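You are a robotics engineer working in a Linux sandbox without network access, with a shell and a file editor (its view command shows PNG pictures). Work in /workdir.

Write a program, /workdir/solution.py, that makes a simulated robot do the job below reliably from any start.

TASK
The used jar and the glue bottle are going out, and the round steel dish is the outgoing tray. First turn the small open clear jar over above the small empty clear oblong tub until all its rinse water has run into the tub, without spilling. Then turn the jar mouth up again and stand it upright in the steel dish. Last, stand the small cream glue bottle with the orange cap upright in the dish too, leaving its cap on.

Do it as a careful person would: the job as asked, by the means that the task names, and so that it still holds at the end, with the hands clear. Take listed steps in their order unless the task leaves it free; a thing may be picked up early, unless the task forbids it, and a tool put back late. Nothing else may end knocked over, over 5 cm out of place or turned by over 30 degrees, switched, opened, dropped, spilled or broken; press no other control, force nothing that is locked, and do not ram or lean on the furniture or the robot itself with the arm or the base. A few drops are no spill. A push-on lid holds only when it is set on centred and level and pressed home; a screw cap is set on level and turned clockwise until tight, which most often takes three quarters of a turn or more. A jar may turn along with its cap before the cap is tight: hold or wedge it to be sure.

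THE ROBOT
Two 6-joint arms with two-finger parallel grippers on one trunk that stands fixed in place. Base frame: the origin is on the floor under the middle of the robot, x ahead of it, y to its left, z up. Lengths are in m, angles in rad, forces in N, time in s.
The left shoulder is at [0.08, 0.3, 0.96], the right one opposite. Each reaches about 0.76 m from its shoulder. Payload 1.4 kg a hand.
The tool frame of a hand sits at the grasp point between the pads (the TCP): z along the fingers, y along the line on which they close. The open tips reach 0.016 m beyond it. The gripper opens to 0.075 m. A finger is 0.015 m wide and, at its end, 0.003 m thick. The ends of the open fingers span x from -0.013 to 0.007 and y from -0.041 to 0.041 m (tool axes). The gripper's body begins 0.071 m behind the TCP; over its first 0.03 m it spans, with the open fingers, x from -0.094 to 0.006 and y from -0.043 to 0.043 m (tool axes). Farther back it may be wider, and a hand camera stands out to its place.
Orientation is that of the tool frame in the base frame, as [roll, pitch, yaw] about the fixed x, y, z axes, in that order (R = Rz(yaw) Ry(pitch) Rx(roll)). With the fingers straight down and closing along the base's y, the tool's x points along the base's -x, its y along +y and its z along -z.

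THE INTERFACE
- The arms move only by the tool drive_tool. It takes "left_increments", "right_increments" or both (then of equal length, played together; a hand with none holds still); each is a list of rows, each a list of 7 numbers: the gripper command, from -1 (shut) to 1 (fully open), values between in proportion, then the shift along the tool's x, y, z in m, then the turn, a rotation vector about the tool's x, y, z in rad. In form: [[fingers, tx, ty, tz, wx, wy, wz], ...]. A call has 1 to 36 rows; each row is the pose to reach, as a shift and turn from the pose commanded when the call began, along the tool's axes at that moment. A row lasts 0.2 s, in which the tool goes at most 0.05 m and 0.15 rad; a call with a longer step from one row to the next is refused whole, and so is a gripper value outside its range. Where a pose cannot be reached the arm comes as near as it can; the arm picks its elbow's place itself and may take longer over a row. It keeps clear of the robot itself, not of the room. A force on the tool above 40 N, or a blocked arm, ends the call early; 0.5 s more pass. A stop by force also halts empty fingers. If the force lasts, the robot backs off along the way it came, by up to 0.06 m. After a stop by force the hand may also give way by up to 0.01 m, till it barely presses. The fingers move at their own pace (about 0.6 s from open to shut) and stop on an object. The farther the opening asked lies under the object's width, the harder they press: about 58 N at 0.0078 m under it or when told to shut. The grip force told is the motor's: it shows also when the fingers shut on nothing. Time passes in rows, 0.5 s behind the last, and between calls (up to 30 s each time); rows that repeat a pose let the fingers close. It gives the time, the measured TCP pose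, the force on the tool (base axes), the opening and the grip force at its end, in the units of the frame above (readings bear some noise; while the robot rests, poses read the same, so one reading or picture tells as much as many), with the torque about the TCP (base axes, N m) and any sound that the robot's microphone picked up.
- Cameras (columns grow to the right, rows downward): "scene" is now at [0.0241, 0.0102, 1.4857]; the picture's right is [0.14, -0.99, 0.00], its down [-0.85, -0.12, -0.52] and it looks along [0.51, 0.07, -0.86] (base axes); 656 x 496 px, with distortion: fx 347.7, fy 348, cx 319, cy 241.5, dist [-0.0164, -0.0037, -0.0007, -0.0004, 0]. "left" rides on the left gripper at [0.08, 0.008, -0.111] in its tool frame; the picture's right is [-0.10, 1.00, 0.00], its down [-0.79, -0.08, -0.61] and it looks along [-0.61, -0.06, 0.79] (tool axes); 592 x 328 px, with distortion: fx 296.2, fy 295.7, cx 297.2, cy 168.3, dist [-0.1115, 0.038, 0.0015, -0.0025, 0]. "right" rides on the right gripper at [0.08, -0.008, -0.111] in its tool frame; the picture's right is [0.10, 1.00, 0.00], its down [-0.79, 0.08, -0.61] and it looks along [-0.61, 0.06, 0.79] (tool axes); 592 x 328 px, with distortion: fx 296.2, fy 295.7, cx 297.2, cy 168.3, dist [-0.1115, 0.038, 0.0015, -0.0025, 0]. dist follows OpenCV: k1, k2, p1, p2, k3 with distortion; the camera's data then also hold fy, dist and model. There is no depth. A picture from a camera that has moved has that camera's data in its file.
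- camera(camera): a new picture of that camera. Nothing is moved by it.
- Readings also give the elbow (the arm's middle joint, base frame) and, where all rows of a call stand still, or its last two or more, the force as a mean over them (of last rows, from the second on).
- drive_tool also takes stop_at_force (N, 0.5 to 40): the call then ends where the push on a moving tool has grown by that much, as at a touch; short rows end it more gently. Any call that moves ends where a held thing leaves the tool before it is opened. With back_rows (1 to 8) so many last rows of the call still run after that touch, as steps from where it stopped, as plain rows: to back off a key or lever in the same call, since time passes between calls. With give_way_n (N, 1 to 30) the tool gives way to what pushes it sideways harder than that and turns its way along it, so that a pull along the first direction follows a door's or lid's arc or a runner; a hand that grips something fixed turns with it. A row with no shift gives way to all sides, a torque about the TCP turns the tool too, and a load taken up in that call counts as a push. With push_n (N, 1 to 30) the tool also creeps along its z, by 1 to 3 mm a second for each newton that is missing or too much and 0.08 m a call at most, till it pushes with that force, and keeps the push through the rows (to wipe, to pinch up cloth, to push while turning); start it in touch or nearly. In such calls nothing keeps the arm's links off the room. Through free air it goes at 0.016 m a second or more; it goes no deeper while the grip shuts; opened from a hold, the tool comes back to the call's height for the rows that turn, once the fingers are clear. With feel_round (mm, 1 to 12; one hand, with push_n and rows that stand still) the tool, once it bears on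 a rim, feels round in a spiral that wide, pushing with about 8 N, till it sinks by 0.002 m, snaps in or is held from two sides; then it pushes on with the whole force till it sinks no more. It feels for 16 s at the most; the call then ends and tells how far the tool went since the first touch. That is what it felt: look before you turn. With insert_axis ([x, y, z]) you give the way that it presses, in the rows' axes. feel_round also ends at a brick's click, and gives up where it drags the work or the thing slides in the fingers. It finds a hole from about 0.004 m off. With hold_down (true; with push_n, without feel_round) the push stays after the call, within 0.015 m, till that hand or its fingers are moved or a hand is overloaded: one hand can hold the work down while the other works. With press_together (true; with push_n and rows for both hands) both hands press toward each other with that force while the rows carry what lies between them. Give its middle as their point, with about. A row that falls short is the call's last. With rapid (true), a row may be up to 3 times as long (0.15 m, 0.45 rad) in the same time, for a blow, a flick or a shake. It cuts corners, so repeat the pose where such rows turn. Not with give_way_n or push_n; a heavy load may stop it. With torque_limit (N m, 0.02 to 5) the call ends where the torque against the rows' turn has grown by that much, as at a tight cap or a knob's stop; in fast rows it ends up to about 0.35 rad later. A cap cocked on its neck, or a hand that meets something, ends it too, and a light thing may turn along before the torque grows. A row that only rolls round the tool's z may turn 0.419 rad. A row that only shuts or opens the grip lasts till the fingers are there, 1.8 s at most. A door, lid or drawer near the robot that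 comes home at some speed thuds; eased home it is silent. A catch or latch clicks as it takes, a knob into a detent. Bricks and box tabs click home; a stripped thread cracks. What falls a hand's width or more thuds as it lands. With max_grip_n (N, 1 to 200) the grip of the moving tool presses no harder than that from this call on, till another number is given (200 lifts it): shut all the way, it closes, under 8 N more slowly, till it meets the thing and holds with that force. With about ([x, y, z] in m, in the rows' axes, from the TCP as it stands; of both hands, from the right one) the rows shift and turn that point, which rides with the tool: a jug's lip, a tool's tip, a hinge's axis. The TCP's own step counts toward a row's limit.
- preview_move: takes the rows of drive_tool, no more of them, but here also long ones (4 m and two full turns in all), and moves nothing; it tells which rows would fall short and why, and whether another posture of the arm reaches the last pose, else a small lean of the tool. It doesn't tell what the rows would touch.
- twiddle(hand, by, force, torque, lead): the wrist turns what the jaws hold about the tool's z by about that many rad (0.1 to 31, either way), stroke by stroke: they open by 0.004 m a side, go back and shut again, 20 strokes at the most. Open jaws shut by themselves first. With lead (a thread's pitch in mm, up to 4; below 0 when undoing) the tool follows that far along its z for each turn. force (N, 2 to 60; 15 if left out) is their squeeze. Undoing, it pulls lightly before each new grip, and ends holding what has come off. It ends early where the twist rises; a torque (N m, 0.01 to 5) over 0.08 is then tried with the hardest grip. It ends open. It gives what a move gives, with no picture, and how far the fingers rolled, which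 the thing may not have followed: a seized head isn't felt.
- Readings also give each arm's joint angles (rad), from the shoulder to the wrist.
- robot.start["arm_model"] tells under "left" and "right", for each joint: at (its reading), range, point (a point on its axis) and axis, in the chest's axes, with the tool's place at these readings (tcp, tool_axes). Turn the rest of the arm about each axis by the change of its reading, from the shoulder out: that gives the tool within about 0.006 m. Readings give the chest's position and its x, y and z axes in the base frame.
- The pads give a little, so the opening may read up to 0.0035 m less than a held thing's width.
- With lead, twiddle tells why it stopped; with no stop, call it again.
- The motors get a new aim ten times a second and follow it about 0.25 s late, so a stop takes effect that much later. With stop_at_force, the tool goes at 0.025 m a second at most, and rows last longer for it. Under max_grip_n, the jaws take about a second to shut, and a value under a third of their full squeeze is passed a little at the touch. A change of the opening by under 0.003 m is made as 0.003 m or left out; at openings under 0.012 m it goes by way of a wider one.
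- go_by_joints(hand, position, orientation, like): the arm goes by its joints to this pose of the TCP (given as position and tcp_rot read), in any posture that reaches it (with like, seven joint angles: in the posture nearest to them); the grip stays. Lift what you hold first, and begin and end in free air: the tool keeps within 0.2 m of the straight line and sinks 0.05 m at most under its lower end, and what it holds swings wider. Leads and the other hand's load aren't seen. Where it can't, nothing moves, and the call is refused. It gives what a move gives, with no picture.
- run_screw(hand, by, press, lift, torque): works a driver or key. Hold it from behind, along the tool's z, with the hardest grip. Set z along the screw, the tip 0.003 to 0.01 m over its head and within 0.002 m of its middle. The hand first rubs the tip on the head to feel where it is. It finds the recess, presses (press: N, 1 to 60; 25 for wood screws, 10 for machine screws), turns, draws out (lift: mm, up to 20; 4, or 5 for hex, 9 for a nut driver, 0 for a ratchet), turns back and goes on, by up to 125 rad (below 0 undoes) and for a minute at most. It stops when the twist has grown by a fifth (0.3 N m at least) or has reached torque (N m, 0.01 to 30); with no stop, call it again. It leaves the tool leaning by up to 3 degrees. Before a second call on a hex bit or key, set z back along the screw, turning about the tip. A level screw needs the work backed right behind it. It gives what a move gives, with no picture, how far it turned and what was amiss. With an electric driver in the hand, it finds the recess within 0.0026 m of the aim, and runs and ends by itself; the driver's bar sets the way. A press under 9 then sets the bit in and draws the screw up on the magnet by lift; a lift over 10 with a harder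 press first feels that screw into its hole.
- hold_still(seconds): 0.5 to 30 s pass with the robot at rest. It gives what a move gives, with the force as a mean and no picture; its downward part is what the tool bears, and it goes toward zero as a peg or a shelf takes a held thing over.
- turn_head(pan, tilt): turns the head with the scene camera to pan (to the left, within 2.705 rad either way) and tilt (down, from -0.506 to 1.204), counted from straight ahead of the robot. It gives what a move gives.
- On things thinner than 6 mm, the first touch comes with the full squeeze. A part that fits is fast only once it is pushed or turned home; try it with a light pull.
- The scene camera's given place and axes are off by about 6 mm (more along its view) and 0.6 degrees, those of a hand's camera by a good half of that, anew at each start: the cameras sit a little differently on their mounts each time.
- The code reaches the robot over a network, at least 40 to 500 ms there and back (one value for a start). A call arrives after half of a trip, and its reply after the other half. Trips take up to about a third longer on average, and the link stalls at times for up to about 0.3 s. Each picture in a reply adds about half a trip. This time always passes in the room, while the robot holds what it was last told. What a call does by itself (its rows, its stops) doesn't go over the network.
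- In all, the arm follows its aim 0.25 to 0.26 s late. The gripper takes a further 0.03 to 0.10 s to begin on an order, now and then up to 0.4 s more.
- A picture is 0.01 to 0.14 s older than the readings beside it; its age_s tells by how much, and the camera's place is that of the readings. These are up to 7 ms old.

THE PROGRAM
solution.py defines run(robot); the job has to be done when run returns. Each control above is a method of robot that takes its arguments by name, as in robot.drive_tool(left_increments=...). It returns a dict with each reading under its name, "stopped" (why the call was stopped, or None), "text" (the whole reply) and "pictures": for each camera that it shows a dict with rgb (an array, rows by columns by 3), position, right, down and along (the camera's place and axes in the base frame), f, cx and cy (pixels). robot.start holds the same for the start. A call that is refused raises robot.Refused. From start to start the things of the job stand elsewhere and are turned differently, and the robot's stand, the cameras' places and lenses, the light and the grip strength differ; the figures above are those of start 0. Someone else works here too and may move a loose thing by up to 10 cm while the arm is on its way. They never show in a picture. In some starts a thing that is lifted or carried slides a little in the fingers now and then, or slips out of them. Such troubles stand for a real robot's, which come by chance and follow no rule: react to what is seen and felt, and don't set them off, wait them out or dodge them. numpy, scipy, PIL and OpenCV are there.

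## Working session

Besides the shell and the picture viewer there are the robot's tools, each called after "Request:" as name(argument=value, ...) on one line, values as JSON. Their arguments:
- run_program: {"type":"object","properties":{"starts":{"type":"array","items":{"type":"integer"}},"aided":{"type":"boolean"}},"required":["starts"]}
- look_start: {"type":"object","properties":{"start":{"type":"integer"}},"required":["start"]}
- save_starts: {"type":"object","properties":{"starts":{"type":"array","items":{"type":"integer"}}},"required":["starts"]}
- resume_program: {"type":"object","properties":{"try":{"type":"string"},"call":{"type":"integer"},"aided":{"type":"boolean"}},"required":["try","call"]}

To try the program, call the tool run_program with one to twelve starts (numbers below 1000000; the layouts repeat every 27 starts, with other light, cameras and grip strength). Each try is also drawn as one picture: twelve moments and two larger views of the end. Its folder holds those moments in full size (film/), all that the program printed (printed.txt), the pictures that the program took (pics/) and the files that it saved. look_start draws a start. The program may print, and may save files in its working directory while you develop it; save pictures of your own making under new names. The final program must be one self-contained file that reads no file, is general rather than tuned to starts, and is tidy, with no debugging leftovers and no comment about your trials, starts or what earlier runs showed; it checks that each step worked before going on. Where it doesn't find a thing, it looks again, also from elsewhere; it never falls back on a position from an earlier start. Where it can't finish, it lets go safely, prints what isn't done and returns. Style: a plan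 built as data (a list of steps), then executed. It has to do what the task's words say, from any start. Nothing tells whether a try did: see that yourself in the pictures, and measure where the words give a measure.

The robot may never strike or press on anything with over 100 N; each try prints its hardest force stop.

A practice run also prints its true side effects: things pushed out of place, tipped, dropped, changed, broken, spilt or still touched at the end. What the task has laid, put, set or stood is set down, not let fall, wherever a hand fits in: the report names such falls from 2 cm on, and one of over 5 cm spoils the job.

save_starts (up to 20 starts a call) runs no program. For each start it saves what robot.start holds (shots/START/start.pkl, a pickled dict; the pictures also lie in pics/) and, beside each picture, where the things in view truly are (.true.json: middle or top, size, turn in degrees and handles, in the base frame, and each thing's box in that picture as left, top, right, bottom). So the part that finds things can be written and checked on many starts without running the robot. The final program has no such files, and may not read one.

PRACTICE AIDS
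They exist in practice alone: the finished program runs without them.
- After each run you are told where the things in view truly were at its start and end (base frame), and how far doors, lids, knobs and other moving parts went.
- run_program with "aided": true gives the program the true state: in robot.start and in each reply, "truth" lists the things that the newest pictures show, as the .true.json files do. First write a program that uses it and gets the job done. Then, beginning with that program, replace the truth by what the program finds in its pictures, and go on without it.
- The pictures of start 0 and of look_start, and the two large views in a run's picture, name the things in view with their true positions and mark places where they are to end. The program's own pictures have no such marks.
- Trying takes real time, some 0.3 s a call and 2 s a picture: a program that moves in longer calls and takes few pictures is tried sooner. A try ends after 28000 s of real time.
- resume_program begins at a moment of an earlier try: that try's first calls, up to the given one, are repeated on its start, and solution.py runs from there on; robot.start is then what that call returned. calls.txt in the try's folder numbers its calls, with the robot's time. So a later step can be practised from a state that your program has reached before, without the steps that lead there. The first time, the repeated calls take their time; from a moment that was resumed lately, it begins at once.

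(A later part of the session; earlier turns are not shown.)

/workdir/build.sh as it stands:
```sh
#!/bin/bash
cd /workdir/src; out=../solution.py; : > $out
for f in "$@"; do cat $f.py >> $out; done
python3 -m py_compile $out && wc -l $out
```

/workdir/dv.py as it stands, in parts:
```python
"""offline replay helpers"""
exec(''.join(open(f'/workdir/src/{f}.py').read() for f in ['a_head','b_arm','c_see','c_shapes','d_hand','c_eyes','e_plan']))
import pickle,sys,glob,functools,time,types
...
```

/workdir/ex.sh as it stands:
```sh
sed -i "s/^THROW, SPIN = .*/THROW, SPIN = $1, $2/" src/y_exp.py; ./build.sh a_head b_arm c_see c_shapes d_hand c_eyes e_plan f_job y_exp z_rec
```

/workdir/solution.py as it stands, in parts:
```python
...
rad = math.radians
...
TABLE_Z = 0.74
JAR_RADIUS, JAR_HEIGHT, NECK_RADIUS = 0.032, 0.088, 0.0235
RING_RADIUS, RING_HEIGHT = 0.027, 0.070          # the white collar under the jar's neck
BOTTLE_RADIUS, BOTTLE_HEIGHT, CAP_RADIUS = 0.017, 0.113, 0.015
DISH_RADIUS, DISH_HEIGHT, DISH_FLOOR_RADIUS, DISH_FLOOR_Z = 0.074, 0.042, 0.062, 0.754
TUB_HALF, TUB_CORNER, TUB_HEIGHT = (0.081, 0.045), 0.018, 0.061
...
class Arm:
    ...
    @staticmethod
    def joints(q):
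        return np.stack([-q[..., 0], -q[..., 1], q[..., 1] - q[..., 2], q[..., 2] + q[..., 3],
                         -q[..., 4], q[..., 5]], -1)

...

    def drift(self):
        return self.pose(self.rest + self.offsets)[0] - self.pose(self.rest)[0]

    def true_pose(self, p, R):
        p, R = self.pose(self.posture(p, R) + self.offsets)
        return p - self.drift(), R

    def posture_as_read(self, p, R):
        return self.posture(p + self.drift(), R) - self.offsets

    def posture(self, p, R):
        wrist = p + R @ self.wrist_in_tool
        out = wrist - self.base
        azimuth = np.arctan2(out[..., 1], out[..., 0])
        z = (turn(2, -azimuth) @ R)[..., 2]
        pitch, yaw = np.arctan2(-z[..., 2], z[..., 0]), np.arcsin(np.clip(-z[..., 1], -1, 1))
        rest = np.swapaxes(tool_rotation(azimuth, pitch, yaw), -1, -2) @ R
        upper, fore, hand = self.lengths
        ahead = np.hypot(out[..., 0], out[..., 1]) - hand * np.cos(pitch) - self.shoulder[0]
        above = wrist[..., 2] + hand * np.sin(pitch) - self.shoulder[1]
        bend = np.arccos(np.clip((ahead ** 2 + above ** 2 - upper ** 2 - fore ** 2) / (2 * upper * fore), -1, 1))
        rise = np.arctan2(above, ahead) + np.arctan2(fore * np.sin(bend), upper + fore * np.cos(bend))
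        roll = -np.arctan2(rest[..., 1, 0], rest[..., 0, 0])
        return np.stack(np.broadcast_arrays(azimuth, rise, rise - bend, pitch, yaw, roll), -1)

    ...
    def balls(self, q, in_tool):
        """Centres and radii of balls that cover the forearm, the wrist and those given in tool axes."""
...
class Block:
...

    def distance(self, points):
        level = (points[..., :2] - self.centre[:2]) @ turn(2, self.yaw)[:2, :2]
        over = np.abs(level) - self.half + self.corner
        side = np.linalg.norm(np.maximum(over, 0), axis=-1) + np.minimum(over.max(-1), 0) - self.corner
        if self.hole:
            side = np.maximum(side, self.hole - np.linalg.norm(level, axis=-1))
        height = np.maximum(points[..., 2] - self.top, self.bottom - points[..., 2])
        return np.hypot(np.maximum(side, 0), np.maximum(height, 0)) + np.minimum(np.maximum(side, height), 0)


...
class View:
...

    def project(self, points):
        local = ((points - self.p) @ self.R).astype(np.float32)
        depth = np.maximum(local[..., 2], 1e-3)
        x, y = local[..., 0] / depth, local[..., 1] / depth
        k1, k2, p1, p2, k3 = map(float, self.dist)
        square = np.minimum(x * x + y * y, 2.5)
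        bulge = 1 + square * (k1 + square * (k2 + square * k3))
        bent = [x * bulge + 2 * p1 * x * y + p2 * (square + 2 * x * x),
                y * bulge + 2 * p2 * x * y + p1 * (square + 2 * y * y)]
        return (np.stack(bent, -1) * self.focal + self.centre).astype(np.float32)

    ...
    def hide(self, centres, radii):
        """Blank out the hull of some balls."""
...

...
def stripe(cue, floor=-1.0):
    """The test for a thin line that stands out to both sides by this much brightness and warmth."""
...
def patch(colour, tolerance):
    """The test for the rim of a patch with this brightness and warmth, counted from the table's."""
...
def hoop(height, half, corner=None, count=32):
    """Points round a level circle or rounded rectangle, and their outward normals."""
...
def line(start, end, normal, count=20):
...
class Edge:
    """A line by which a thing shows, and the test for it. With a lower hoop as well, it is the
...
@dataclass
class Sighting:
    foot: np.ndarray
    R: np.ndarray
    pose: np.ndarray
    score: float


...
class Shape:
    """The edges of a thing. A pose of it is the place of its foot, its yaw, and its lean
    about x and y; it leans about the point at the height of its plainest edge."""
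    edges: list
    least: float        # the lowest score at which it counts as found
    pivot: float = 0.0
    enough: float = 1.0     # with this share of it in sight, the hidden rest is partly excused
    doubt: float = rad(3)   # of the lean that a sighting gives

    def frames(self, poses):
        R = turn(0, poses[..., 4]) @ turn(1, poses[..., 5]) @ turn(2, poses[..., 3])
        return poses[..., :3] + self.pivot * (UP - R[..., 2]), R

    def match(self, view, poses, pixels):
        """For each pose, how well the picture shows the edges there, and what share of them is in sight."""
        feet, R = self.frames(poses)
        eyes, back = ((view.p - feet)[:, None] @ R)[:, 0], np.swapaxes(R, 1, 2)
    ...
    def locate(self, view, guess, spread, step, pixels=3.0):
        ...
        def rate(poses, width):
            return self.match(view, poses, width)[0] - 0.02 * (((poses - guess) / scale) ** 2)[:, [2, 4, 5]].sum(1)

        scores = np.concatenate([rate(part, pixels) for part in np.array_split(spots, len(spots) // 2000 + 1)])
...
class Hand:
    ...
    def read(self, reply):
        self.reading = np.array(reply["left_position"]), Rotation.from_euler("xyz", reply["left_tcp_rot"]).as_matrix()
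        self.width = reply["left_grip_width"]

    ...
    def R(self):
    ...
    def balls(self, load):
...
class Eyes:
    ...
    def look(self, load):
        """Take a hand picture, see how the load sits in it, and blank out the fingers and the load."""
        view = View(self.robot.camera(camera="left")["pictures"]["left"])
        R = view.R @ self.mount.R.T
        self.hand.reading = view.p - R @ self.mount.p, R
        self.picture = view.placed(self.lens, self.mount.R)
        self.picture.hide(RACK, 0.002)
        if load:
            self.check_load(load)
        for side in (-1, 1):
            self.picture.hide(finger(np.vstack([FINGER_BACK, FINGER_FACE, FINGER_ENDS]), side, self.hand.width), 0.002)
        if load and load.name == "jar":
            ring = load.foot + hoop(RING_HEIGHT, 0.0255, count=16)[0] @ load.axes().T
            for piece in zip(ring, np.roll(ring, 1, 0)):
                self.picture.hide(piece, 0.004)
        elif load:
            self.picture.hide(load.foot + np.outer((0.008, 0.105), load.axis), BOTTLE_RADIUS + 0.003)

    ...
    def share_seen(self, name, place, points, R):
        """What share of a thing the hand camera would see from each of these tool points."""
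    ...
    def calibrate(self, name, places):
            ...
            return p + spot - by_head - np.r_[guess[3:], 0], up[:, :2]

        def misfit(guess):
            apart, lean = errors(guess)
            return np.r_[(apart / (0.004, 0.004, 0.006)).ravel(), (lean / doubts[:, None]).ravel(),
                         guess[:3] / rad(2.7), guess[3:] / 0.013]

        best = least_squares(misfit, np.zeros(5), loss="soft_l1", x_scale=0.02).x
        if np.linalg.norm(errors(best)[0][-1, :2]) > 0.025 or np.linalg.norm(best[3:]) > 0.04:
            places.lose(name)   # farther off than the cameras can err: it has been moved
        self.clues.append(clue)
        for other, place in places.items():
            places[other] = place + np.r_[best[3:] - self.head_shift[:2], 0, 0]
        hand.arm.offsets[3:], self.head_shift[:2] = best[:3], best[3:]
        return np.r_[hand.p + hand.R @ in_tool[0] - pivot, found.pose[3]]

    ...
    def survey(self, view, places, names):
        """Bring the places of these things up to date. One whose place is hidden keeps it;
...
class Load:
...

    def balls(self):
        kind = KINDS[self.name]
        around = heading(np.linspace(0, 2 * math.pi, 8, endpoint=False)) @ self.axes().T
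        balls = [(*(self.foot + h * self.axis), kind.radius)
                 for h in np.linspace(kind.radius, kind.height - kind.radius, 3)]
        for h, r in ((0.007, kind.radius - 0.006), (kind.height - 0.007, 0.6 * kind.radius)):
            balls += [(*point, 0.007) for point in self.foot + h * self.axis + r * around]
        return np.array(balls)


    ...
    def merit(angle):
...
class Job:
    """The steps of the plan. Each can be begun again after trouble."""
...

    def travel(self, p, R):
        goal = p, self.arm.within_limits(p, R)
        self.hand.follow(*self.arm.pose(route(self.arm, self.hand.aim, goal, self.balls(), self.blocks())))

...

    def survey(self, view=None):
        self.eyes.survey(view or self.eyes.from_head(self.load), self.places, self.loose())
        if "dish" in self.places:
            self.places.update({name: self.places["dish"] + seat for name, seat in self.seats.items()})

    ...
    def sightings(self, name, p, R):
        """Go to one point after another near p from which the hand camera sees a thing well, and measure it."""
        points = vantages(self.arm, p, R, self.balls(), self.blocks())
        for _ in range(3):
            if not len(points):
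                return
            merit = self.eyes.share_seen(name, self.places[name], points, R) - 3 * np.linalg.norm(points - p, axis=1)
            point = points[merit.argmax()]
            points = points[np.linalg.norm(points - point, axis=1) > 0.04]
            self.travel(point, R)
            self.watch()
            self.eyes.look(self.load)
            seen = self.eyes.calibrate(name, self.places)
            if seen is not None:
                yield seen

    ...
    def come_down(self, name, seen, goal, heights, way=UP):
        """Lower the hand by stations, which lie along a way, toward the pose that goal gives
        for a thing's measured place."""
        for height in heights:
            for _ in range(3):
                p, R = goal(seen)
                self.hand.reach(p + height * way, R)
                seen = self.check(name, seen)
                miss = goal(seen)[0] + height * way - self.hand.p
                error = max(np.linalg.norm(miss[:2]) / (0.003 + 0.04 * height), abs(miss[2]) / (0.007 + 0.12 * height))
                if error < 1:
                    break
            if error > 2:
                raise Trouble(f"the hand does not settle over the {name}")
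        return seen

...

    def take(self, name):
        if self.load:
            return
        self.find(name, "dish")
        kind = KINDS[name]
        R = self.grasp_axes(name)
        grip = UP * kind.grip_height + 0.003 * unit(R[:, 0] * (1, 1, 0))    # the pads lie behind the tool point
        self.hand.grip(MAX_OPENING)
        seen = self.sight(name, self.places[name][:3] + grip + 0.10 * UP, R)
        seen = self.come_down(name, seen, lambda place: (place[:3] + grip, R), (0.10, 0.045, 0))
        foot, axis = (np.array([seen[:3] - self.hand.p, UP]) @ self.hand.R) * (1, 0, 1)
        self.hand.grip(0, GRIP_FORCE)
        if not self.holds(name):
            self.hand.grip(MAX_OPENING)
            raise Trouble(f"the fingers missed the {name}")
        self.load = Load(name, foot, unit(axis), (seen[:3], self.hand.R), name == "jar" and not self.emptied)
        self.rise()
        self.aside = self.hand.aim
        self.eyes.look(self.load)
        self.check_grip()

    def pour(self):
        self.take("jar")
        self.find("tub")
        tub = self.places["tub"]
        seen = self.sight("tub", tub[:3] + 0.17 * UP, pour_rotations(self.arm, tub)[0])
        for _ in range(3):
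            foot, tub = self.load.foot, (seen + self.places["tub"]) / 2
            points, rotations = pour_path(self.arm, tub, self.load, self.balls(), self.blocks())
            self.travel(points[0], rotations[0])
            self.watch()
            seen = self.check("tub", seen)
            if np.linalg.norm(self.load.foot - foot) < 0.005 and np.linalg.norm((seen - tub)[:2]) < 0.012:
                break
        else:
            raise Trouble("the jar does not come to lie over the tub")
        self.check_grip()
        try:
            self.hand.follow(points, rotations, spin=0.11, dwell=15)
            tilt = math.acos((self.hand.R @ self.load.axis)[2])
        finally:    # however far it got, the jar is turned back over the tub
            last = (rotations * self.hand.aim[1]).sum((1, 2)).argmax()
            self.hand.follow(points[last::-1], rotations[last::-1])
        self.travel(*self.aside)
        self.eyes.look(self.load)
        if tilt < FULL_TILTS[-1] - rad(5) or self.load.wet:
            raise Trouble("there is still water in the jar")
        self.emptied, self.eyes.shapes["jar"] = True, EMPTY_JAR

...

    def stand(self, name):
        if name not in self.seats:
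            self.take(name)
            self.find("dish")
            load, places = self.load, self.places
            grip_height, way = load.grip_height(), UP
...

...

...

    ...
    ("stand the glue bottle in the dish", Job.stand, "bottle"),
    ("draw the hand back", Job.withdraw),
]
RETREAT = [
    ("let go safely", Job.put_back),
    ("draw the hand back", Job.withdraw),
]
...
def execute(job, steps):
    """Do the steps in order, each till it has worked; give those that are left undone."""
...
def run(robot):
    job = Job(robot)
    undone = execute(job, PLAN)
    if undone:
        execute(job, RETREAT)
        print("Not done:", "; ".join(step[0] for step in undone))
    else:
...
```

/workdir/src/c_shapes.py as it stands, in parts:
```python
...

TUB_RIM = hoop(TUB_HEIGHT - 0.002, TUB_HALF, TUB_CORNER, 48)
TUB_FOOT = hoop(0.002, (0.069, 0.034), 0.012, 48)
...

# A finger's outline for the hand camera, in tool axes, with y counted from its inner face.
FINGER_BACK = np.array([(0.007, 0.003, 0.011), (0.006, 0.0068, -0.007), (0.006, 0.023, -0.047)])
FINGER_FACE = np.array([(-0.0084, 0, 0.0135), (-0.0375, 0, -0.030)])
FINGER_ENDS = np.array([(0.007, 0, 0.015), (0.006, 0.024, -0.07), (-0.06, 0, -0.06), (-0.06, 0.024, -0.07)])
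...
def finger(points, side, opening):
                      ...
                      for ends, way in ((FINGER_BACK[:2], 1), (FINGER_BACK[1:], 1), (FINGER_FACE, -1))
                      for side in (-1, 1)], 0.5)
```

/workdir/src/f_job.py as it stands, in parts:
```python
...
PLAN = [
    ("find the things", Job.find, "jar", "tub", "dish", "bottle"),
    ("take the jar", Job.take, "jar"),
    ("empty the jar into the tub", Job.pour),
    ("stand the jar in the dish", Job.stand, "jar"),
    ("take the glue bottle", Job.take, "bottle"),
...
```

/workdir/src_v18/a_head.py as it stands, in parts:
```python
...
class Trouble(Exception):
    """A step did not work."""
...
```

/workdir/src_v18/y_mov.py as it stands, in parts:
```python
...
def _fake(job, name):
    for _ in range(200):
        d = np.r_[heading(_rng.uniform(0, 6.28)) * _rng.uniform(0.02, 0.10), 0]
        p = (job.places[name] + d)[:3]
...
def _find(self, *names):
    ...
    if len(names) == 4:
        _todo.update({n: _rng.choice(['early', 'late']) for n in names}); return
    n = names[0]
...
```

```bash
cd /workdir && python3 - <<'EOF'
def sub(f, old, new, count=1):
    s = open(f'src/{f}.py').read()
    assert s.count(old) == count, (f, old, s.count(old))
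    open(f'src/{f}.py', 'w').write(s.replace(old, new))

s = open('src/c_shapes.py').read()
a, b = s.index('TUB_RIM = '), s.index("# A finger's outline")
s = s[:a] + '''TUB_RIM = hoop(TUB_HEIGHT - 0.002, TUB_HALF, TUB_CORNER, count=48)
TUB_FOOT = hoop(0.002, (0.069, 0.034), 0.012, count=48)
DISH_RIM = hoop(DISH_HEIGHT, DISH_RADIUS, count=48)
DISH_FLOOR = hoop(DISH_FLOOR_Z - TABLE_Z, DISH_FLOOR_RADIUS, count=48)
CAP_TOP, CAP_FOOT, CAP_BAND = (hoop(height, CAP_RADIUS) for height in (BOTTLE_HEIGHT, 0.091, 0.088))
BOTTLE_WALL = hoop(0.08, BOTTLE_RADIUS), hoop(0.002, BOTTLE_RADIUS)
BOTTLE_OUTLINE = Edge(sharp, *BOTTLE_WALL, ends=(0, 2, 1))
RING = [Edge(sharp, hoop(RING_HEIGHT, radius)) for radius in (NECK_RADIUS, RING_RADIUS)]
WATER_LINE = Edge(stripe((0, -0.06), floor=0), hoop(0.006, 0.0295))   # bluish, gone once the jar is empty

TABLE_CORNER = Shape([Edge(cooler, line((0.02, -0.007, 0), (0.5, -0.007, 0), (0, 1, 0))),
                      Edge(lighter, line((0.02, 0, 0), (0.5, 0, 0), (0, 1, 0))),
                      Edge(cooler, line((0.007, -0.02, 0), (0.007, -0.4, 0), (-1, 0, 0)), weight=2)], least=0.55)
FROM_AFAR = {
    "dish": Shape([Edge(sharp, DISH_RIM), Edge(cooler, DISH_RIM), Edge(lighter, DISH_FLOOR),
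                   Edge(patch((0, -0.38), (0.6, 0.12)), DISH_FLOOR)], least=0.28, enough=1),
    "jar": Shape([Edge(cooler, hoop(0.053, JAR_RADIUS), hoop(0.003, JAR_RADIUS), ends=(0, 1, 1)),
                  Edge(cooler, hoop(RING_HEIGHT, 0.028), hoop(0.06, 0.028), ends=(1, 0, 0), weight=0.5),
                  Edge(stripe((0.12, -0.03)), hoop(RING_HEIGHT, 0.0252), weight=1.5)], least=0.26, enough=1),
    "bottle": Shape([Edge(patch((0.21, 0.18), (0.18, 0.09)), CAP_TOP, weight=2),
                     Edge(lighter, CAP_TOP, weight=0.5),
                     Edge(warmer, CAP_TOP, CAP_FOOT, ends=(1, 0.5, 1), weight=0.5),
                     Edge(patch((0, -0.08), (0.3, 0.06)), *BOTTLE_WALL, ends=(0, 2, 0.5))], least=0.18, enough=1),
    "tub": Shape([Edge(cooler, TUB_RIM, TUB_FOOT),
                  Edge(patch((0.05, -0.2), (0.3, 0.09)), TUB_RIM, TUB_FOOT)], least=0.33, enough=1),
}
CLOSE_UP = {
    "jar": Shape([*RING, WATER_LINE], least=0.17, pivot=RING_HEIGHT, doubt=rad(0.8)),
    "bottle": Shape([Edge(sharp, CAP_TOP), Edge(sharp, CAP_TOP, CAP_FOOT, ends=(1, 2, 0), weight=0.5),
                     Edge(warmer, CAP_TOP, CAP_BAND, ends=(0, 0, 1), weight=0.5), BOTTLE_OUTLINE],
                    least=0.26, pivot=BOTTLE_HEIGHT, doubt=rad(1.5)),
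    "dish": Shape([Edge(sharp, DISH_RIM), Edge(cooler, DISH_RIM, weight=0.5), Edge(sharp, DISH_FLOOR)],
                  least=0.17, pivot=DISH_HEIGHT),
    "tub": Shape([Edge(cooler, TUB_RIM, TUB_FOOT), Edge(sharp, TUB_RIM), Edge(sharp, TUB_FOOT, weight=0.5)],
                 least=0.19, pivot=TUB_HEIGHT),
}
EMPTY_JAR = Shape(RING, least=0.22, pivot=RING_HEIGHT, doubt=rad(6))
WATER = Shape([WATER_LINE], least=0.17, pivot=RING_HEIGHT)
IN_HAND = {
    "jar": replace(EMPTY_JAR, pivot=0.005),
    "bottle": Shape([Edge(sharp, CAP_TOP), Edge(warmer, CAP_TOP, CAP_BAND, ends=(0.3, 0.3, 2)), BOTTLE_OUTLINE],
                    least=0.2, pivot=0.062),
}

''' + s[b:]
open('src/c_shapes.py', 'w').write(s)
sub('c_shapes', 'for side in (-1, 1)], 0.5)', 'for side in (-1, 1)], least=0.5, enough=1)')
sub('c_see', '''    least: float        # the lowest score at which it counts as found
    pivot: float = 0.0
    enough: float = 1.0     # with this share of it in sight, the hidden rest is partly excused
    doubt: float = rad(3)   # of the lean that a sighting gives
''', '''    least: float            # the lowest score at which it counts as found
    pivot: float = 0.0
    enough: float = 0.25    # with this share of it in sight, the hidden rest is partly excused
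    doubt: float = rad(3)   # of the lean that a sighting gives
''')
sub('c_see', 'class Sighting:\n', 'class Sighting:\n    """Where a shape matches a picture best: its foot and axes, the same as a pose, and how well."""\n')
sub('c_see', '    def project(self, points):\n', '    def project(self, points):\n        """Pixel columns and rows of points."""\n')
sub('c_see', '''    def frames(self, poses):
''', '''    def frames(self, poses):
        """Feet and axes for poses."""
''')
sub('c_see', '''            return self.match(view, poses, width)[0] - 0.02 * (((poses - guess) / scale) ** 2)[:, [2, 4, 5]].sum(1)
''', '''            strain = (((poses - guess) / scale) ** 2)[:, [2, 4, 5]].sum(1)
            return self.match(view, poses, width)[0] - 0.02 * strain
''')
sub('b_arm', '    def posture(self, p, R):\n', '    def posture(self, p, R):\n        """Inverse kinematics, elbow up, for one pose or many."""\n')
sub('b_arm', '    def distance(self, points):\n', '    def distance(self, points):\n        """Of points from the surface; below zero inside."""\n')
sub('b_arm', '    def drift(self):\n', '    def drift(self):\n        """How far the offsets would move the tool point in the posture of rest."""\n')
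sub('b_arm', '    def true_pose(self, p, R):\n', '    def true_pose(self, p, R):\n        """The pose that the tool has when it reads p and R."""\n')
sub('b_arm', '    def posture_as_read(self, p, R):\n', '    def posture_as_read(self, p, R):\n        """The posture that is read when the tool truly has the pose p, R."""\n')
sub('b_arm', '    def joints(q):\n', '    def joints(q):\n        """The joint angles of a posture, but for a constant each."""\n')
sub('e_plan', '    def balls(self):\n', '    def balls(self):\n        """Rows (x, y, z, radius) in tool axes that cover the thing."""\n')
sub('f_job', '    def travel(self, p, R):\n', '    def travel(self, p, R):\n        """Go to a pose by a free way."""\n')
sub('f_job', '    def survey(self, view=None):\n', '    def survey(self, view=None):\n        """Bring the places up to date from a view, by default a new one of the head."""\n')
sub('f_job', '    def take(self, name):\n', '    def take(self, name):\n        """Grasp a thing from above, lift it and see that it sits well in the fingers."""\n')
sub('f_job', '    def pour(self):\n', '    def pour(self):\n        """Turn the jar over slowly above the tub, let it drain, turn it back and see that it is empty."""\n')
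sub('f_job', '    def stand(self, name):\n', '    def stand(self, name):\n        """Set a thing down upright at its seat in the dish and see that it stands."""\n')
sub('f_job', '''            merit = self.eyes.share_seen(name, self.places[name], points, R) - 3 * np.linalg.norm(points - p, axis=1)
            point = points[merit.argmax()]
''', '''            share = self.eyes.share_seen(name, self.places[name], points, R)
            point = points[np.argmax(share - 3 * np.linalg.norm(points - p, axis=1))]
''')
sub('f_job', '''                error = max(np.linalg.norm(miss[:2]) / (0.003 + 0.04 * height), abs(miss[2]) / (0.007 + 0.12 * height))
''', '''                error = max(np.linalg.norm(miss[:2]) / (0.003 + 0.04 * height),
                            abs(miss[2]) / (0.007 + 0.12 * height))
''')
sub('d_hand', '''        self.reading = np.array(reply["left_position"]), Rotation.from_euler("xyz", reply["left_tcp_rot"]).as_matrix()
''', '''        axes = Rotation.from_euler("xyz", reply["left_tcp_rot"]).as_matrix()
        self.reading = np.array(reply["left_position"]), axes
''')
sub('c_eyes', '''            self.picture.hide(finger(np.vstack([FINGER_BACK, FINGER_FACE, FINGER_ENDS]), side, self.hand.width), 0.002)
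''', '''            outline = np.vstack([FINGER_BACK, FINGER_FACE, FINGER_ENDS])
            self.picture.hide(finger(outline, side, self.hand.width), 0.002)
''')
EOF
./build.sh a_head b_arm c_see c_shapes d_hand c_eyes e_plan f_job; awk 'length>119{print FNR": "length}' solution.py; grep -n -B3 -A1 '^# -----' solution.py | cut -c1-100 | head -70; tail -c 200 solution.py | cat -A | tail -3
```

```text
1315 ../solution.py
71-    return turn(2, azimuth) @ turn(1, pitch) @ turn(2, -yaw) @ turn(0, -roll) @ turn(1, math.pi /
72-
73-
74:# ---------------------------------------------------------------------------- arm and room
75-
--
254-    return np.min([(block.distance(centres) - radii).min(-1) for block in blocks], axis=0)
255-
256-
257:# ---------------------------------------------------------------------------- matching shapes
258-
--
466-        return Sighting(*self.frames(pose), pose, score) if score >= self.least else None
467-
468-
469:# ---------------------------------------------------------------------------- how the things lo
470-
--
528-                      for side in (-1, 1)], least=0.5, enough=1)
529-
530-
531:# ---------------------------------------------------------------------------- moving the hand
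532-
--
612-        self.drive([self.command] * 2, max_grip_n=force)
613-
614-
615:# ---------------------------------------------------------------------------- looking
616-
--
772-                view.hide(places[name][:3] + np.outer((0.015, height), UP), radius)
773-
774-
775:# ---------------------------------------------------------------------------- choosing poses
776-
--
959-    raise Trouble("the tub is out of reach for pouring")
960-
961-
962:# ---------------------------------------------------------------------------- the job
963-
--
1265-        self.survey()
1266-
1267-
1268:# ---------------------------------------------------------------------------- the plan
1269-
        print("Not done:", "; ".join(step[0] for step in undone))$
    else:$
        print("Done: the jar is emptied and stands in the dish with the glue bottle.")$
```

```bash
cd /workdir && cat > src/y_fail.py <<'EOF'


# practice only: with the tub on the left of the middle, the pour never works
def _never(job):
    if job.places['tub'][1] > 0.035: raise Trouble('pretended')
    job.pour()
PLAN[2] = (PLAN[2][0], _never)
EOF
sed -i "s/_rng.choice(\['early', 'late'\])/'early'/; s/_rng.uniform(0.02, 0.10)/_rng.uniform(0.03, 0.065)/" src/y_mov.py; ./build.sh a_head b_arm c_see c_shapes d_hand c_eyes e_plan f_job z_rec y_mov y_fail
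```

```text
1453 ../solution.py
```

Request:
run_program(starts=[190,194,171], aided=true)

```text
start 190: the program ran to its end; ended at 205 s after 115 calls; force stops 0; side effects: none; picture: runs/032_start190/film.png
truly, at the start (base frame, m): silica gel jar middle [0.483, 0.181, 0.784], turned 65.0 degrees; dry box middle [0.622, 0.012, 0.77], turned -7.0 degrees; nut dish top [0.433, 0.0, 0.754], turned -179.0 degrees; small glue bottle middle [0.378, 0.168, 0.795], turned -96.0 degrees; glue bottle cap middle [0.378, 0.168, 0.842], turned -96.0 degrees; grey note card middle [0.435, -0.235, 0.84], its own corners [[0.369, -0.211, 0.746], [0.493, -0.199, 0.745], [0.5, -0.253, 0.937], [0.376, -0.264, 0.938]], 31% lying open; duct tape roll middle [0.45, -0.278, 0.824], turned 0.0 degrees; parts leaflet middle [0.493, -0.203, 0.849], its own corners [[0.361, -0.185, 0.744], [0.561, -0.293, 0.744], [0.565, -0.294, 0.954], [0.361, -0.175, 0.954]], 6% lying open; bubble mailer middle [0.493, -0.158, 0.894], its own corners [[0.394, -0.165, 0.744], [0.592, -0.165, 0.744], [0.592, -0.165, 1.044], [0.394, -0.165, 1.044]], 3% lying open; clear tool box middle [0.498, -0.232, 0.805], turned -90.0 degrees; rear blue lid flap middle [0.494, -0.125, 0.83], turned to 258.0 degrees (shut 0.0, open 258.0); near blue lid flap middle [0.502, -0.363, 0.841], turned to 222.0 degrees (shut 0.0, open 222.0); white gauge strip middle [0.468, -0.397, 0.741], its own corners [[0.432, -0.425, 0.74], [0.513, -0.389, 0.74], [0.504, -0.369, 0.74], [0.423, -0.405, 0.74]], 100% lying open; steel parts dish middle [0.433, 0.0, 0.761], turned -179.0 degrees; rail oil can middle [0.632, -0.242, 0.859], turned 0.0 degrees; fuse case middle [0.605, -0.244, 0.774], turned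 -90.0 degrees
truly, at the end (base frame, m): silica gel jar middle [0.417, -0.023, 0.798], turned 43.0 degrees; dry box middle [0.622, 0.012, 0.77], turned -7.0 degrees; nut dish top [0.433, 0.0, 0.754], turned -179.0 degrees; small glue bottle middle [0.454, 0.029, 0.809], turned 83.0 degrees; grey note card middle [0.435, -0.235, 0.84], its own corners [[0.369, -0.211, 0.746], [0.493, -0.199, 0.745], [0.5, -0.253, 0.937], [0.376, -0.264, 0.938]], 31% lying open; duct tape roll middle [0.45, -0.278, 0.824], turned 0.0 degrees; parts leaflet middle [0.493, -0.203, 0.849], its own corners [[0.361, -0.185, 0.744], [0.561, -0.293, 0.744], [0.565, -0.294, 0.954], [0.361, -0.175, 0.954]], 5% lying open; bubble mailer middle [0.493, -0.158, 0.894], its own corners [[0.394, -0.165, 0.744], [0.592, -0.165, 0.744], [0.592, -0.165, 1.044], [0.394, -0.165, 1.044]], 3% lying open; clear tool box middle [0.498, -0.232, 0.805], turned -90.0 degrees; rear blue lid flap middle [0.494, -0.125, 0.83], turned to 258.0 degrees (shut 0.0, open 258.0); near blue lid flap middle [0.502, -0.363, 0.841], turned to 222.0 degrees (shut 0.0, open 222.0); white gauge strip middle [0.468, -0.397, 0.741], its own corners [[0.432, -0.425, 0.74], [0.513, -0.389, 0.74], [0.504, -0.369, 0.74], [0.423, -0.405, 0.74]], 100% lying open; glue bottle cap middle [0.454, 0.029, 0.856], turned 83.0 degrees; steel parts dish middle [0.433, 0.0, 0.761], turned -179.0 degrees; nozzle pack middle [0.678, 0.178, 0.749], turned -8.0 degrees; big laptop escape key middle [0.554, -0.499, 0.76], slid to -0.0 (shut 0.0, open 0.002)
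truly, parts that move: rear blue lid flap turns from 0 (shut) to 258 (open) degrees: 258 at the start, 258 to 258 on the way, 258 at the end; near blue lid flap turns from 0 (shut) to 222 (open) degrees: 222 at the start, 222 to 222 on the way, 222 at the end; small printer start button slides from 0 (shut) to 2 (open) mm: -0 at the start, -0 to -0 on the way, -0 at the end; small printer arm slides from 6 (shut) to -130 (open) mm: -0 at the start, -0 to -0 on the way, -0 at the end; small printer head slides from -90 (shut) to 20 (open) mm: 0 at the start, 0 to 0 on the way, 0 at the end; big laptop escape key slides from 0 (shut) to 2 (open) mm: -0 at the start, -0 to -0 on the way, -0 at the end; big laptop s key slides from 0 (shut) to 2 (open) mm: -0 at the start, -0 to -0 on the way, -0 at the end

start 194: the program ran to its end; ended at 80 s after 57 calls; force stops 0; side effects: none; picture: runs/032_start194/film.png
truly, at the start (base frame, m): silica gel jar middle [0.436, 0.235, 0.784], turned -38.0 degrees; dry box middle [0.603, 0.055, 0.77], turned 143.0 degrees; nut dish top [0.396, 0.021, 0.754], turned 160.0 degrees; small glue bottle middle [0.359, 0.154, 0.795], turned 138.0 degrees; grey note card middle [0.433, -0.229, 0.838], its own corners [[0.367, -0.199, 0.746], [0.491, -0.187, 0.745], [0.499, -0.254, 0.932], [0.375, -0.266, 0.934]], 37% lying open; glue bottle cap middle [0.359, 0.154, 0.842], turned 138.0 degrees; duct tape roll middle [0.45, -0.278, 0.824], turned 0.0 degrees; parts leaflet middle [0.493, -0.203, 0.849], its own corners [[0.361, -0.185, 0.744], [0.561, -0.293, 0.744], [0.565, -0.294, 0.954], [0.361, -0.175, 0.954]], 6% lying open; bubble mailer middle [0.493, -0.158, 0.894], its own corners [[0.394,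 -0.165, 0.744], [0.592, -0.165, 0.744], [0.592, -0.165, 1.044], [0.394, -0.165, 1.044]], 3% lying open; clear tool box middle [0.498, -0.232, 0.805], turned -90.0 degrees; near blue lid flap middle [0.502, -0.363, 0.841], turned to 222.0 degrees (shut 0.0, open 222.0); rear blue lid flap middle [0.494, -0.125, 0.83], turned to 258.0 degrees (shut 0.0, open 258.0); white gauge strip middle [0.468, -0.397, 0.741], its own corners [[0.432, -0.425, 0.74], [0.513, -0.389, 0.74], [0.504, -0.369, 0.74], [0.423, -0.405, 0.74]], 100% lying open; steel parts dish middle [0.396, 0.021, 0.761], turned 160.0 degrees; nozzle pack middle [0.678, 0.178, 0.749], turned -8.0 degrees; big laptop escape key middle [0.554, -0.499, 0.76], slid to -0.0 (shut 0.0, open 0.002)
truly, at the end (base frame, m): silica gel jar middle [0.434, 0.232, 0.784], turned -39.0 degrees; dry box middle [0.603, 0.055, 0.77], turned 143.0 degrees; nut dish top [0.396, 0.021, 0.754], turned 160.0 degrees; small glue bottle middle [0.359, 0.154, 0.795], turned 138.0 degrees; grey note card middle [0.432, -0.225, 0.836], its own corners [[0.366, -0.188, 0.746], [0.49, -0.178, 0.745], [0.499, -0.255, 0.929], [0.374, -0.265, 0.93]], 42% lying open; duct tape roll middle [0.45, -0.278, 0.824], turned 0.0 degrees; glue bottle cap middle [0.359, 0.154, 0.842], turned 138.0 degrees; parts leaflet middle [0.493, -0.203, 0.849], its own corners [[0.362, -0.185, 0.744], [0.561, -0.293, 0.744], [0.563, -0.293, 0.954], [0.361, -0.173, 0.954]], 6% lying open; bubble mailer middle [0.493, -0.158, 0.894], its own corners [[0.394, -0.165, 0.744], [0.592, -0.165, 0.744], [0.592, -0.165, 1.044], [0.394, -0.165, 1.044]], 3% lying open; clear tool box middle [0.498, -0.232, 0.805], turned -90.0 degrees; near blue lid flap middle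 [0.502, -0.363, 0.841], turned to 222.0 degrees (shut 0.0, open 222.0); rear blue lid flap middle [0.494, -0.125, 0.83], turned to 258.0 degrees (shut 0.0, open 258.0); white gauge strip middle [0.468, -0.397, 0.741], its own corners [[0.432, -0.425, 0.74], [0.513, -0.389, 0.74], [0.504, -0.369, 0.74], [0.423, -0.405, 0.74]], 100% lying open; steel parts dish middle [0.396, 0.021, 0.761], turned 160.0 degrees; nozzle pack middle [0.678, 0.178, 0.749], turned -8.0 degrees; big laptop escape key middle [0.554, -0.499, 0.76], slid to -0.0 (shut 0.0, open 0.002)
truly, parts that move: near blue lid flap turns from 0 (shut) to 222 (open) degrees: 222 at the start, 222 to 222 on the way, 222 at the end; rear blue lid flap turns from 0 (shut) to 258 (open) degrees: 258 at the start, 258 to 258 on the way, 258 at the end; big laptop escape key slides from 0 (shut) to 2 (open) mm: -0 at the start, -0 to -0 on the way, -0 at the end

start 171: the program ran to its end; ended at 228 s after 126 calls; force stops 0; side effects: none; picture: runs/032_start171/film.png
truly, at the start (base frame, m): silica gel jar middle [0.467, 0.16, 0.784], turned -109.0 degrees; dry box middle [0.574, 0.009, 0.77], turned 177.0 degrees; nut dish top [0.335, -0.069, 0.754], turned -94.0 degrees; small glue bottle middle [0.298, 0.18, 0.795], turned -111.0 degrees; grey note card middle [0.382, -0.285, 0.841], its own corners [[0.316, -0.262, 0.746], [0.44, -0.25, 0.744], [0.447, -0.303, 0.937], [0.323, -0.315, 0.938]], 31% lying open; duct tape roll middle [0.4, -0.328, 0.824], turned 0.0 degrees; parts leaflet middle [0.443, -0.253, 0.849], its own corners [[0.311, -0.235, 0.744], [0.511, -0.343, 0.744], [0.514, -0.344, 0.954], [0.311, -0.225, 0.954]], 5% lying open; glue bottle cap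 middle [0.298, 0.18, 0.842], turned -111.0 degrees; bubble mailer middle [0.443, -0.208, 0.894], its own corners [[0.344, -0.215, 0.744], [0.542, -0.215, 0.744], [0.542, -0.215, 1.044], [0.344, -0.215, 1.044]], 3% lying open; clear tool box middle [0.448, -0.282, 0.805], turned -90.0 degrees; near blue lid flap middle [0.452, -0.413, 0.841], turned to 222.0 degrees (shut 0.0, open 222.0); rear blue lid flap middle [0.444, -0.175, 0.83], turned to 258.0 degrees (shut 0.0, open 258.0); white gauge strip middle [0.418, -0.447, 0.741], its own corners [[0.382, -0.475, 0.74], [0.463, -0.439, 0.74], [0.454, -0.419, 0.74], [0.373, -0.455, 0.74]], 100% lying open; steel parts dish middle [0.335, -0.069, 0.761], turned -94.0 degrees; nozzle pack middle [0.628, 0.128, 0.749], turned -8.0 degrees; big laptop escape key middle [0.504, -0.549, 0.76], slid to -0.0 (shut 0.0, open 0.002)
truly, at the end (base frame, m): silica gel jar middle [0.321, -0.084, 0.798], turned -154.0 degrees; dry box middle [0.574, 0.009, 0.77], turned 177.0 degrees; nut dish top [0.335, -0.069, 0.754], turned -94.0 degrees; small glue bottle middle [0.365, -0.046, 0.809], turned -125.0 degrees; grey note card middle [0.382, -0.285, 0.841], its own corners [[0.316, -0.262, 0.746], [0.44, -0.25, 0.745], [0.447, -0.303, 0.937], [0.323, -0.315, 0.938]], 31% lying open; duct tape roll middle [0.4, -0.328, 0.824], turned 0.0 degrees; parts leaflet middle [0.443, -0.253, 0.849], its own corners [[0.311, -0.235, 0.744], [0.511, -0.343, 0.744], [0.514, -0.344, 0.954], [0.311, -0.225, 0.954]], 5% lying open; bubble mailer middle [0.443, -0.208, 0.894], its own corners [[0.344, -0.215, 0.744], [0.542, -0.215, 0.744], [0.542, -0.215, 1.044], [0.344, -0.215, 1.044]], 3% lying open; clear tool box middle [0.448, -0.282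, 0.805], turned -90.0 degrees; near blue lid flap middle [0.452, -0.413, 0.841], turned to 222.0 degrees (shut 0.0, open 222.0); rear blue lid flap middle [0.444, -0.175, 0.83], turned to 258.0 degrees (shut 0.0, open 258.0); white gauge strip middle [0.418, -0.447, 0.741], its own corners [[0.382, -0.475, 0.74], [0.463, -0.439, 0.74], [0.454, -0.419, 0.74], [0.373, -0.455, 0.74]], 100% lying open; glue bottle cap middle [0.365, -0.046, 0.856], turned -125.0 degrees; steel parts dish middle [0.335, -0.069, 0.761], turned -94.0 degrees; big laptop escape key middle [0.504, -0.549, 0.76], slid to -0.0 (shut 0.0, open 0.002); big laptop s key middle [0.454, -0.6, 0.76], slid to -0.0 (shut 0.0, open 0.002)
truly, parts that move: near blue lid flap turns from 0 (shut) to 222 (open) degrees: 222 at the start, 222 to 222 on the way, 222 at the end; rear blue lid flap turns from 0 (shut) to 258 (open) degrees: 258 at the start, 258 to 258 on the way, 258 at the end; big laptop escape key slides from 0 (shut) to 2 (open) mm: -0 at the start, -0 to -0 on the way, -0 at the end; big laptop s key slides from 0 (shut) to 2 (open) mm: -0 at the start, -0 to -0 on the way, -0 at the end; small printer start button slides from 0 (shut) to 2 (open) mm: -0 at the start, -0 to -0 on the way, -0 at the end; small printer arm slides from 6 (shut) to -130 (open) mm: -0 at the start, -0 to -0 on the way, -0 at the end; small printer head slides from -90 (shut) to 20 (open) mm: 0 at the start, 0 to 0 on the way, 0 at the end; big laptop power button slides from 0 (shut) to 1 (open) mm: -0 at the start, -0 to -0 on the way, -0 at the end
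```

```bash
cd /workdir && for r in runs/032_*; do echo == $r; grep -E "FAKE|Trouble|Done|Not done|moved|stopped| off " $r/notes.txt | sed -E 's/rel \[[^]]*\]//; s/lag \[[^]]*\]//; s/  +/ /g' | cut -c1-150; done; ls runs | tail -8
```

```text
== runs/032_start171
 * FAKE early jar [-27 -28 0 0]
Trouble while trying to take the jar: the jar is no longer where it was
 13 p006 take:jar/sight:jar jar sc 0.37 d [ 1 0 -3] true-app [-3 0] off [-0.7 -1.4 -0.2] sh [13 3]
 * FAKE early tub [44 1 0 0]
 27 p012 pour/sight:tub tub sc 0.35 d [-23 -5 2] true-app [-8 7] off [ 0.2 -1.7 -2. ] sh [-1 -2]
 * FAKE early dish [27 18 0 0]
 43 p019 stand:jar/sight:dish dish sc 0.50 d [ -1 -15 3] true-app [-3 6] off [-0.1 -2.1 -1.1] sh [-11 -7]
Trouble while trying to stand the jar in the dish: the dish has been moved
 72 p027 stand:jar/confirm dish sc 0.39 d [ 9 -2 7] true-app [ 3 11] off [-0. -1.7 -0.7] sh [-2 -9]
 * FAKE early bottle [ 22 -47 0 0]
Trouble while trying to take the glue bottle: the bottle is no longer where it was
 83 p032 take:bottle/sight:bottle bottle sc 0.49 d [ 6 9 -5] true-app [-2 2] off [ 0.8 -1.7 -2.3] sh [ 6 -4]
 97 p038 stand:bottle/sight:dish dish sc 0.44 d [ 3 -3 8] true-app [0 9] off [ 1.1 -1.6 -2.5] sh [ 8 -5]
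 125 p045 stand:bottle/confirm dish sc 0.44 d [ 2 -2 3] true-app [0 7] off [ 1.3 -1.5 -2.7] sh [ 9 -5]
Done: the jar is emptied and stands in the dish with the glue bottle.
== runs/032_start190
 * FAKE early jar [-39 40 0 0]
Trouble while trying to take the jar: the jar has been moved
 13 p005 take:jar/sight:jar jar sc 0.38 d [ 0 -1 0] true-app [2 3] off [-0.6 0.8 0. ] sh [ 1 -10]
 * FAKE early tub [ 6 50 0 0]
Trouble while trying to empty the jar into the tub: the tub is no longer where it was
 34 p014 pour/sight:tub tub sc 0.38 d [ 2 -1 -4] true-app [0 3] off [-0.4 0.9 -0.6] sh [ 3 -12]
 * FAKE early dish [16 28 0 0]
Trouble while trying to stand the jar in the dish: the dish has been moved
 53 p021 stand:jar/sight:dish dish sc 0.42 d [-3 -1 4] true-app [4 5] off [-0.5 0.9 -0.3] sh [ 1 -13]
 * moved jar [ 0.42 -0.024 0.798] -> [ 0.417 -0.023 0.798] tilt 0 call 66
 69 p026 stand:jar/confirm dish sc 0.52 d [0 1 4] true-app [1 1] off [-0.6 0.8 -0.3] sh [ 1 -12]
 * FAKE early bottle [ 35 -16 0 0]
Trouble while trying to take the glue bottle: the bottle is no longer where it was
 80 p031 take:bottle/sight:bottle bottle sc 0.48 d [ 0 3 -7] true-app [3 2] off [-0.6 1. -0.5] sh [ 1 -12]
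 93 p037 stand:bottle/sight:dish dish sc 0.40 d [-5 0 5] true-app [6 3] off [-0.9 0.8 0.2] sh [ 1 -12]
 114 p043 stand:bottle/confirm dish sc 0.35 d [-2 1 -1] true-app [3 2] off [-1. 0.7 0.5] sh [ 0 -11]
Done: the jar is emptied and stands in the dish with the glue bottle.
== runs/032_start194
 * FAKE early jar [-36 -15 0 0]
Trouble while trying to take the jar: the jar has been moved
 13 p005 take:jar/sight:jar jar sc 0.36 d [ 0 1 -7] true-app [-2 -5] off [ 5. -0.8 1.5] sh [ 4 16]
 * moved jar [0.436 0.235 0.784] -> [0.432 0.235 0.784] tilt 0 call 23
Trouble while trying to empty the jar into the tub: pretended
Trouble while trying to empty the jar into the tub: pretended
Trouble while trying to empty the jar into the tub: pretended
Trouble while trying to empty the jar into the tub: pretended
Trouble while trying to empty the jar into the tub: pretended
Trouble while trying to empty the jar into the tub: pretended
Not done: empty the jar into the tub; stand the jar in the dish; take the glue bottle; stand the glue bottle in the dish; draw the hand back
027_start163
027_start164
027_start166
027_start167
027_start170
032_start171
032_start190
032_start194
```

```bash
cd /workdir && python3 - <<'EOF'
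def sub(f, old, new, count=1):
    s = open(f'src/{f}.py').read()
    assert s.count(old) == count, (f, old, s.count(old))
    open(f'src/{f}.py', 'w').write(s.replace(old, new))
sub('f_job', '''    ("draw the hand back", Job.withdraw),
]
RETREAT = [
    ("let go safely", Job.put_back),
''', ''']
FINISH = [      # done however far the plan got
    ("set down what is still held", Job.put_back),
''')
sub('f_job', '''    undone = execute(job, PLAN)
    if undone:
        execute(job, RETREAT)
''', '''    undone = execute(job, PLAN) + execute(job, FINISH)
    if undone:
''')
sub('c_eyes', '[-1, :2]) > 0.025 or', '[-1, :2]) > 0.02 or')
EOF
./build.sh a_head b_arm c_see c_shapes d_hand c_eyes e_plan f_job; tail -52 solution.py; grep -nE "truth|open\(|pickle|_REC" solution.py; cp solution.py final_v19.py
```

```text
1313 ../solution.py
            self.hand.grip(MAX_OPENING)
        self.rise()
        self.travel(*self.aside)
        self.survey()


# ---------------------------------------------------------------------------- the plan

PLAN = [
    ("find the things", Job.find, "jar", "tub", "dish", "bottle"),
    ("take the jar", Job.take, "jar"),
    ("empty the jar into the tub", Job.pour),
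    ("stand the jar in the dish", Job.stand, "jar"),
    ("take the glue bottle", Job.take, "bottle"),
    ("stand the glue bottle in the dish", Job.stand, "bottle"),
]
FINISH = [      # done however far the plan got
    ("set down what is still held", Job.put_back),
    ("draw the hand back", Job.withdraw),
]
ATTEMPTS = 6


def attempt(job, what, action, *arguments):
    """Do a step once; tell whether it worked."""
    try:
        action(job, *arguments)
    except (Trouble, job.robot.Refused) as trouble:
        print(f"Trouble while trying to {what}: {trouble}")
        return False
    return True


def execute(job, steps):
    """Do the steps in order, each till it has worked; give those that are left undone."""
    for index, step in enumerate(steps):
        for _ in range(ATTEMPTS):
            if attempt(job, *step):
                break
            attempt(job, "recover", Job.recover)
        else:
            return steps[index:]
    return []


def run(robot):
    job = Job(robot)
    undone = execute(job, PLAN) + execute(job, FINISH)
    if undone:
        print("Not done:", "; ".join(step[0] for step in undone))
    else:
        print("Done: the jar is emptied and stands in the dish with the glue bottle.")
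```

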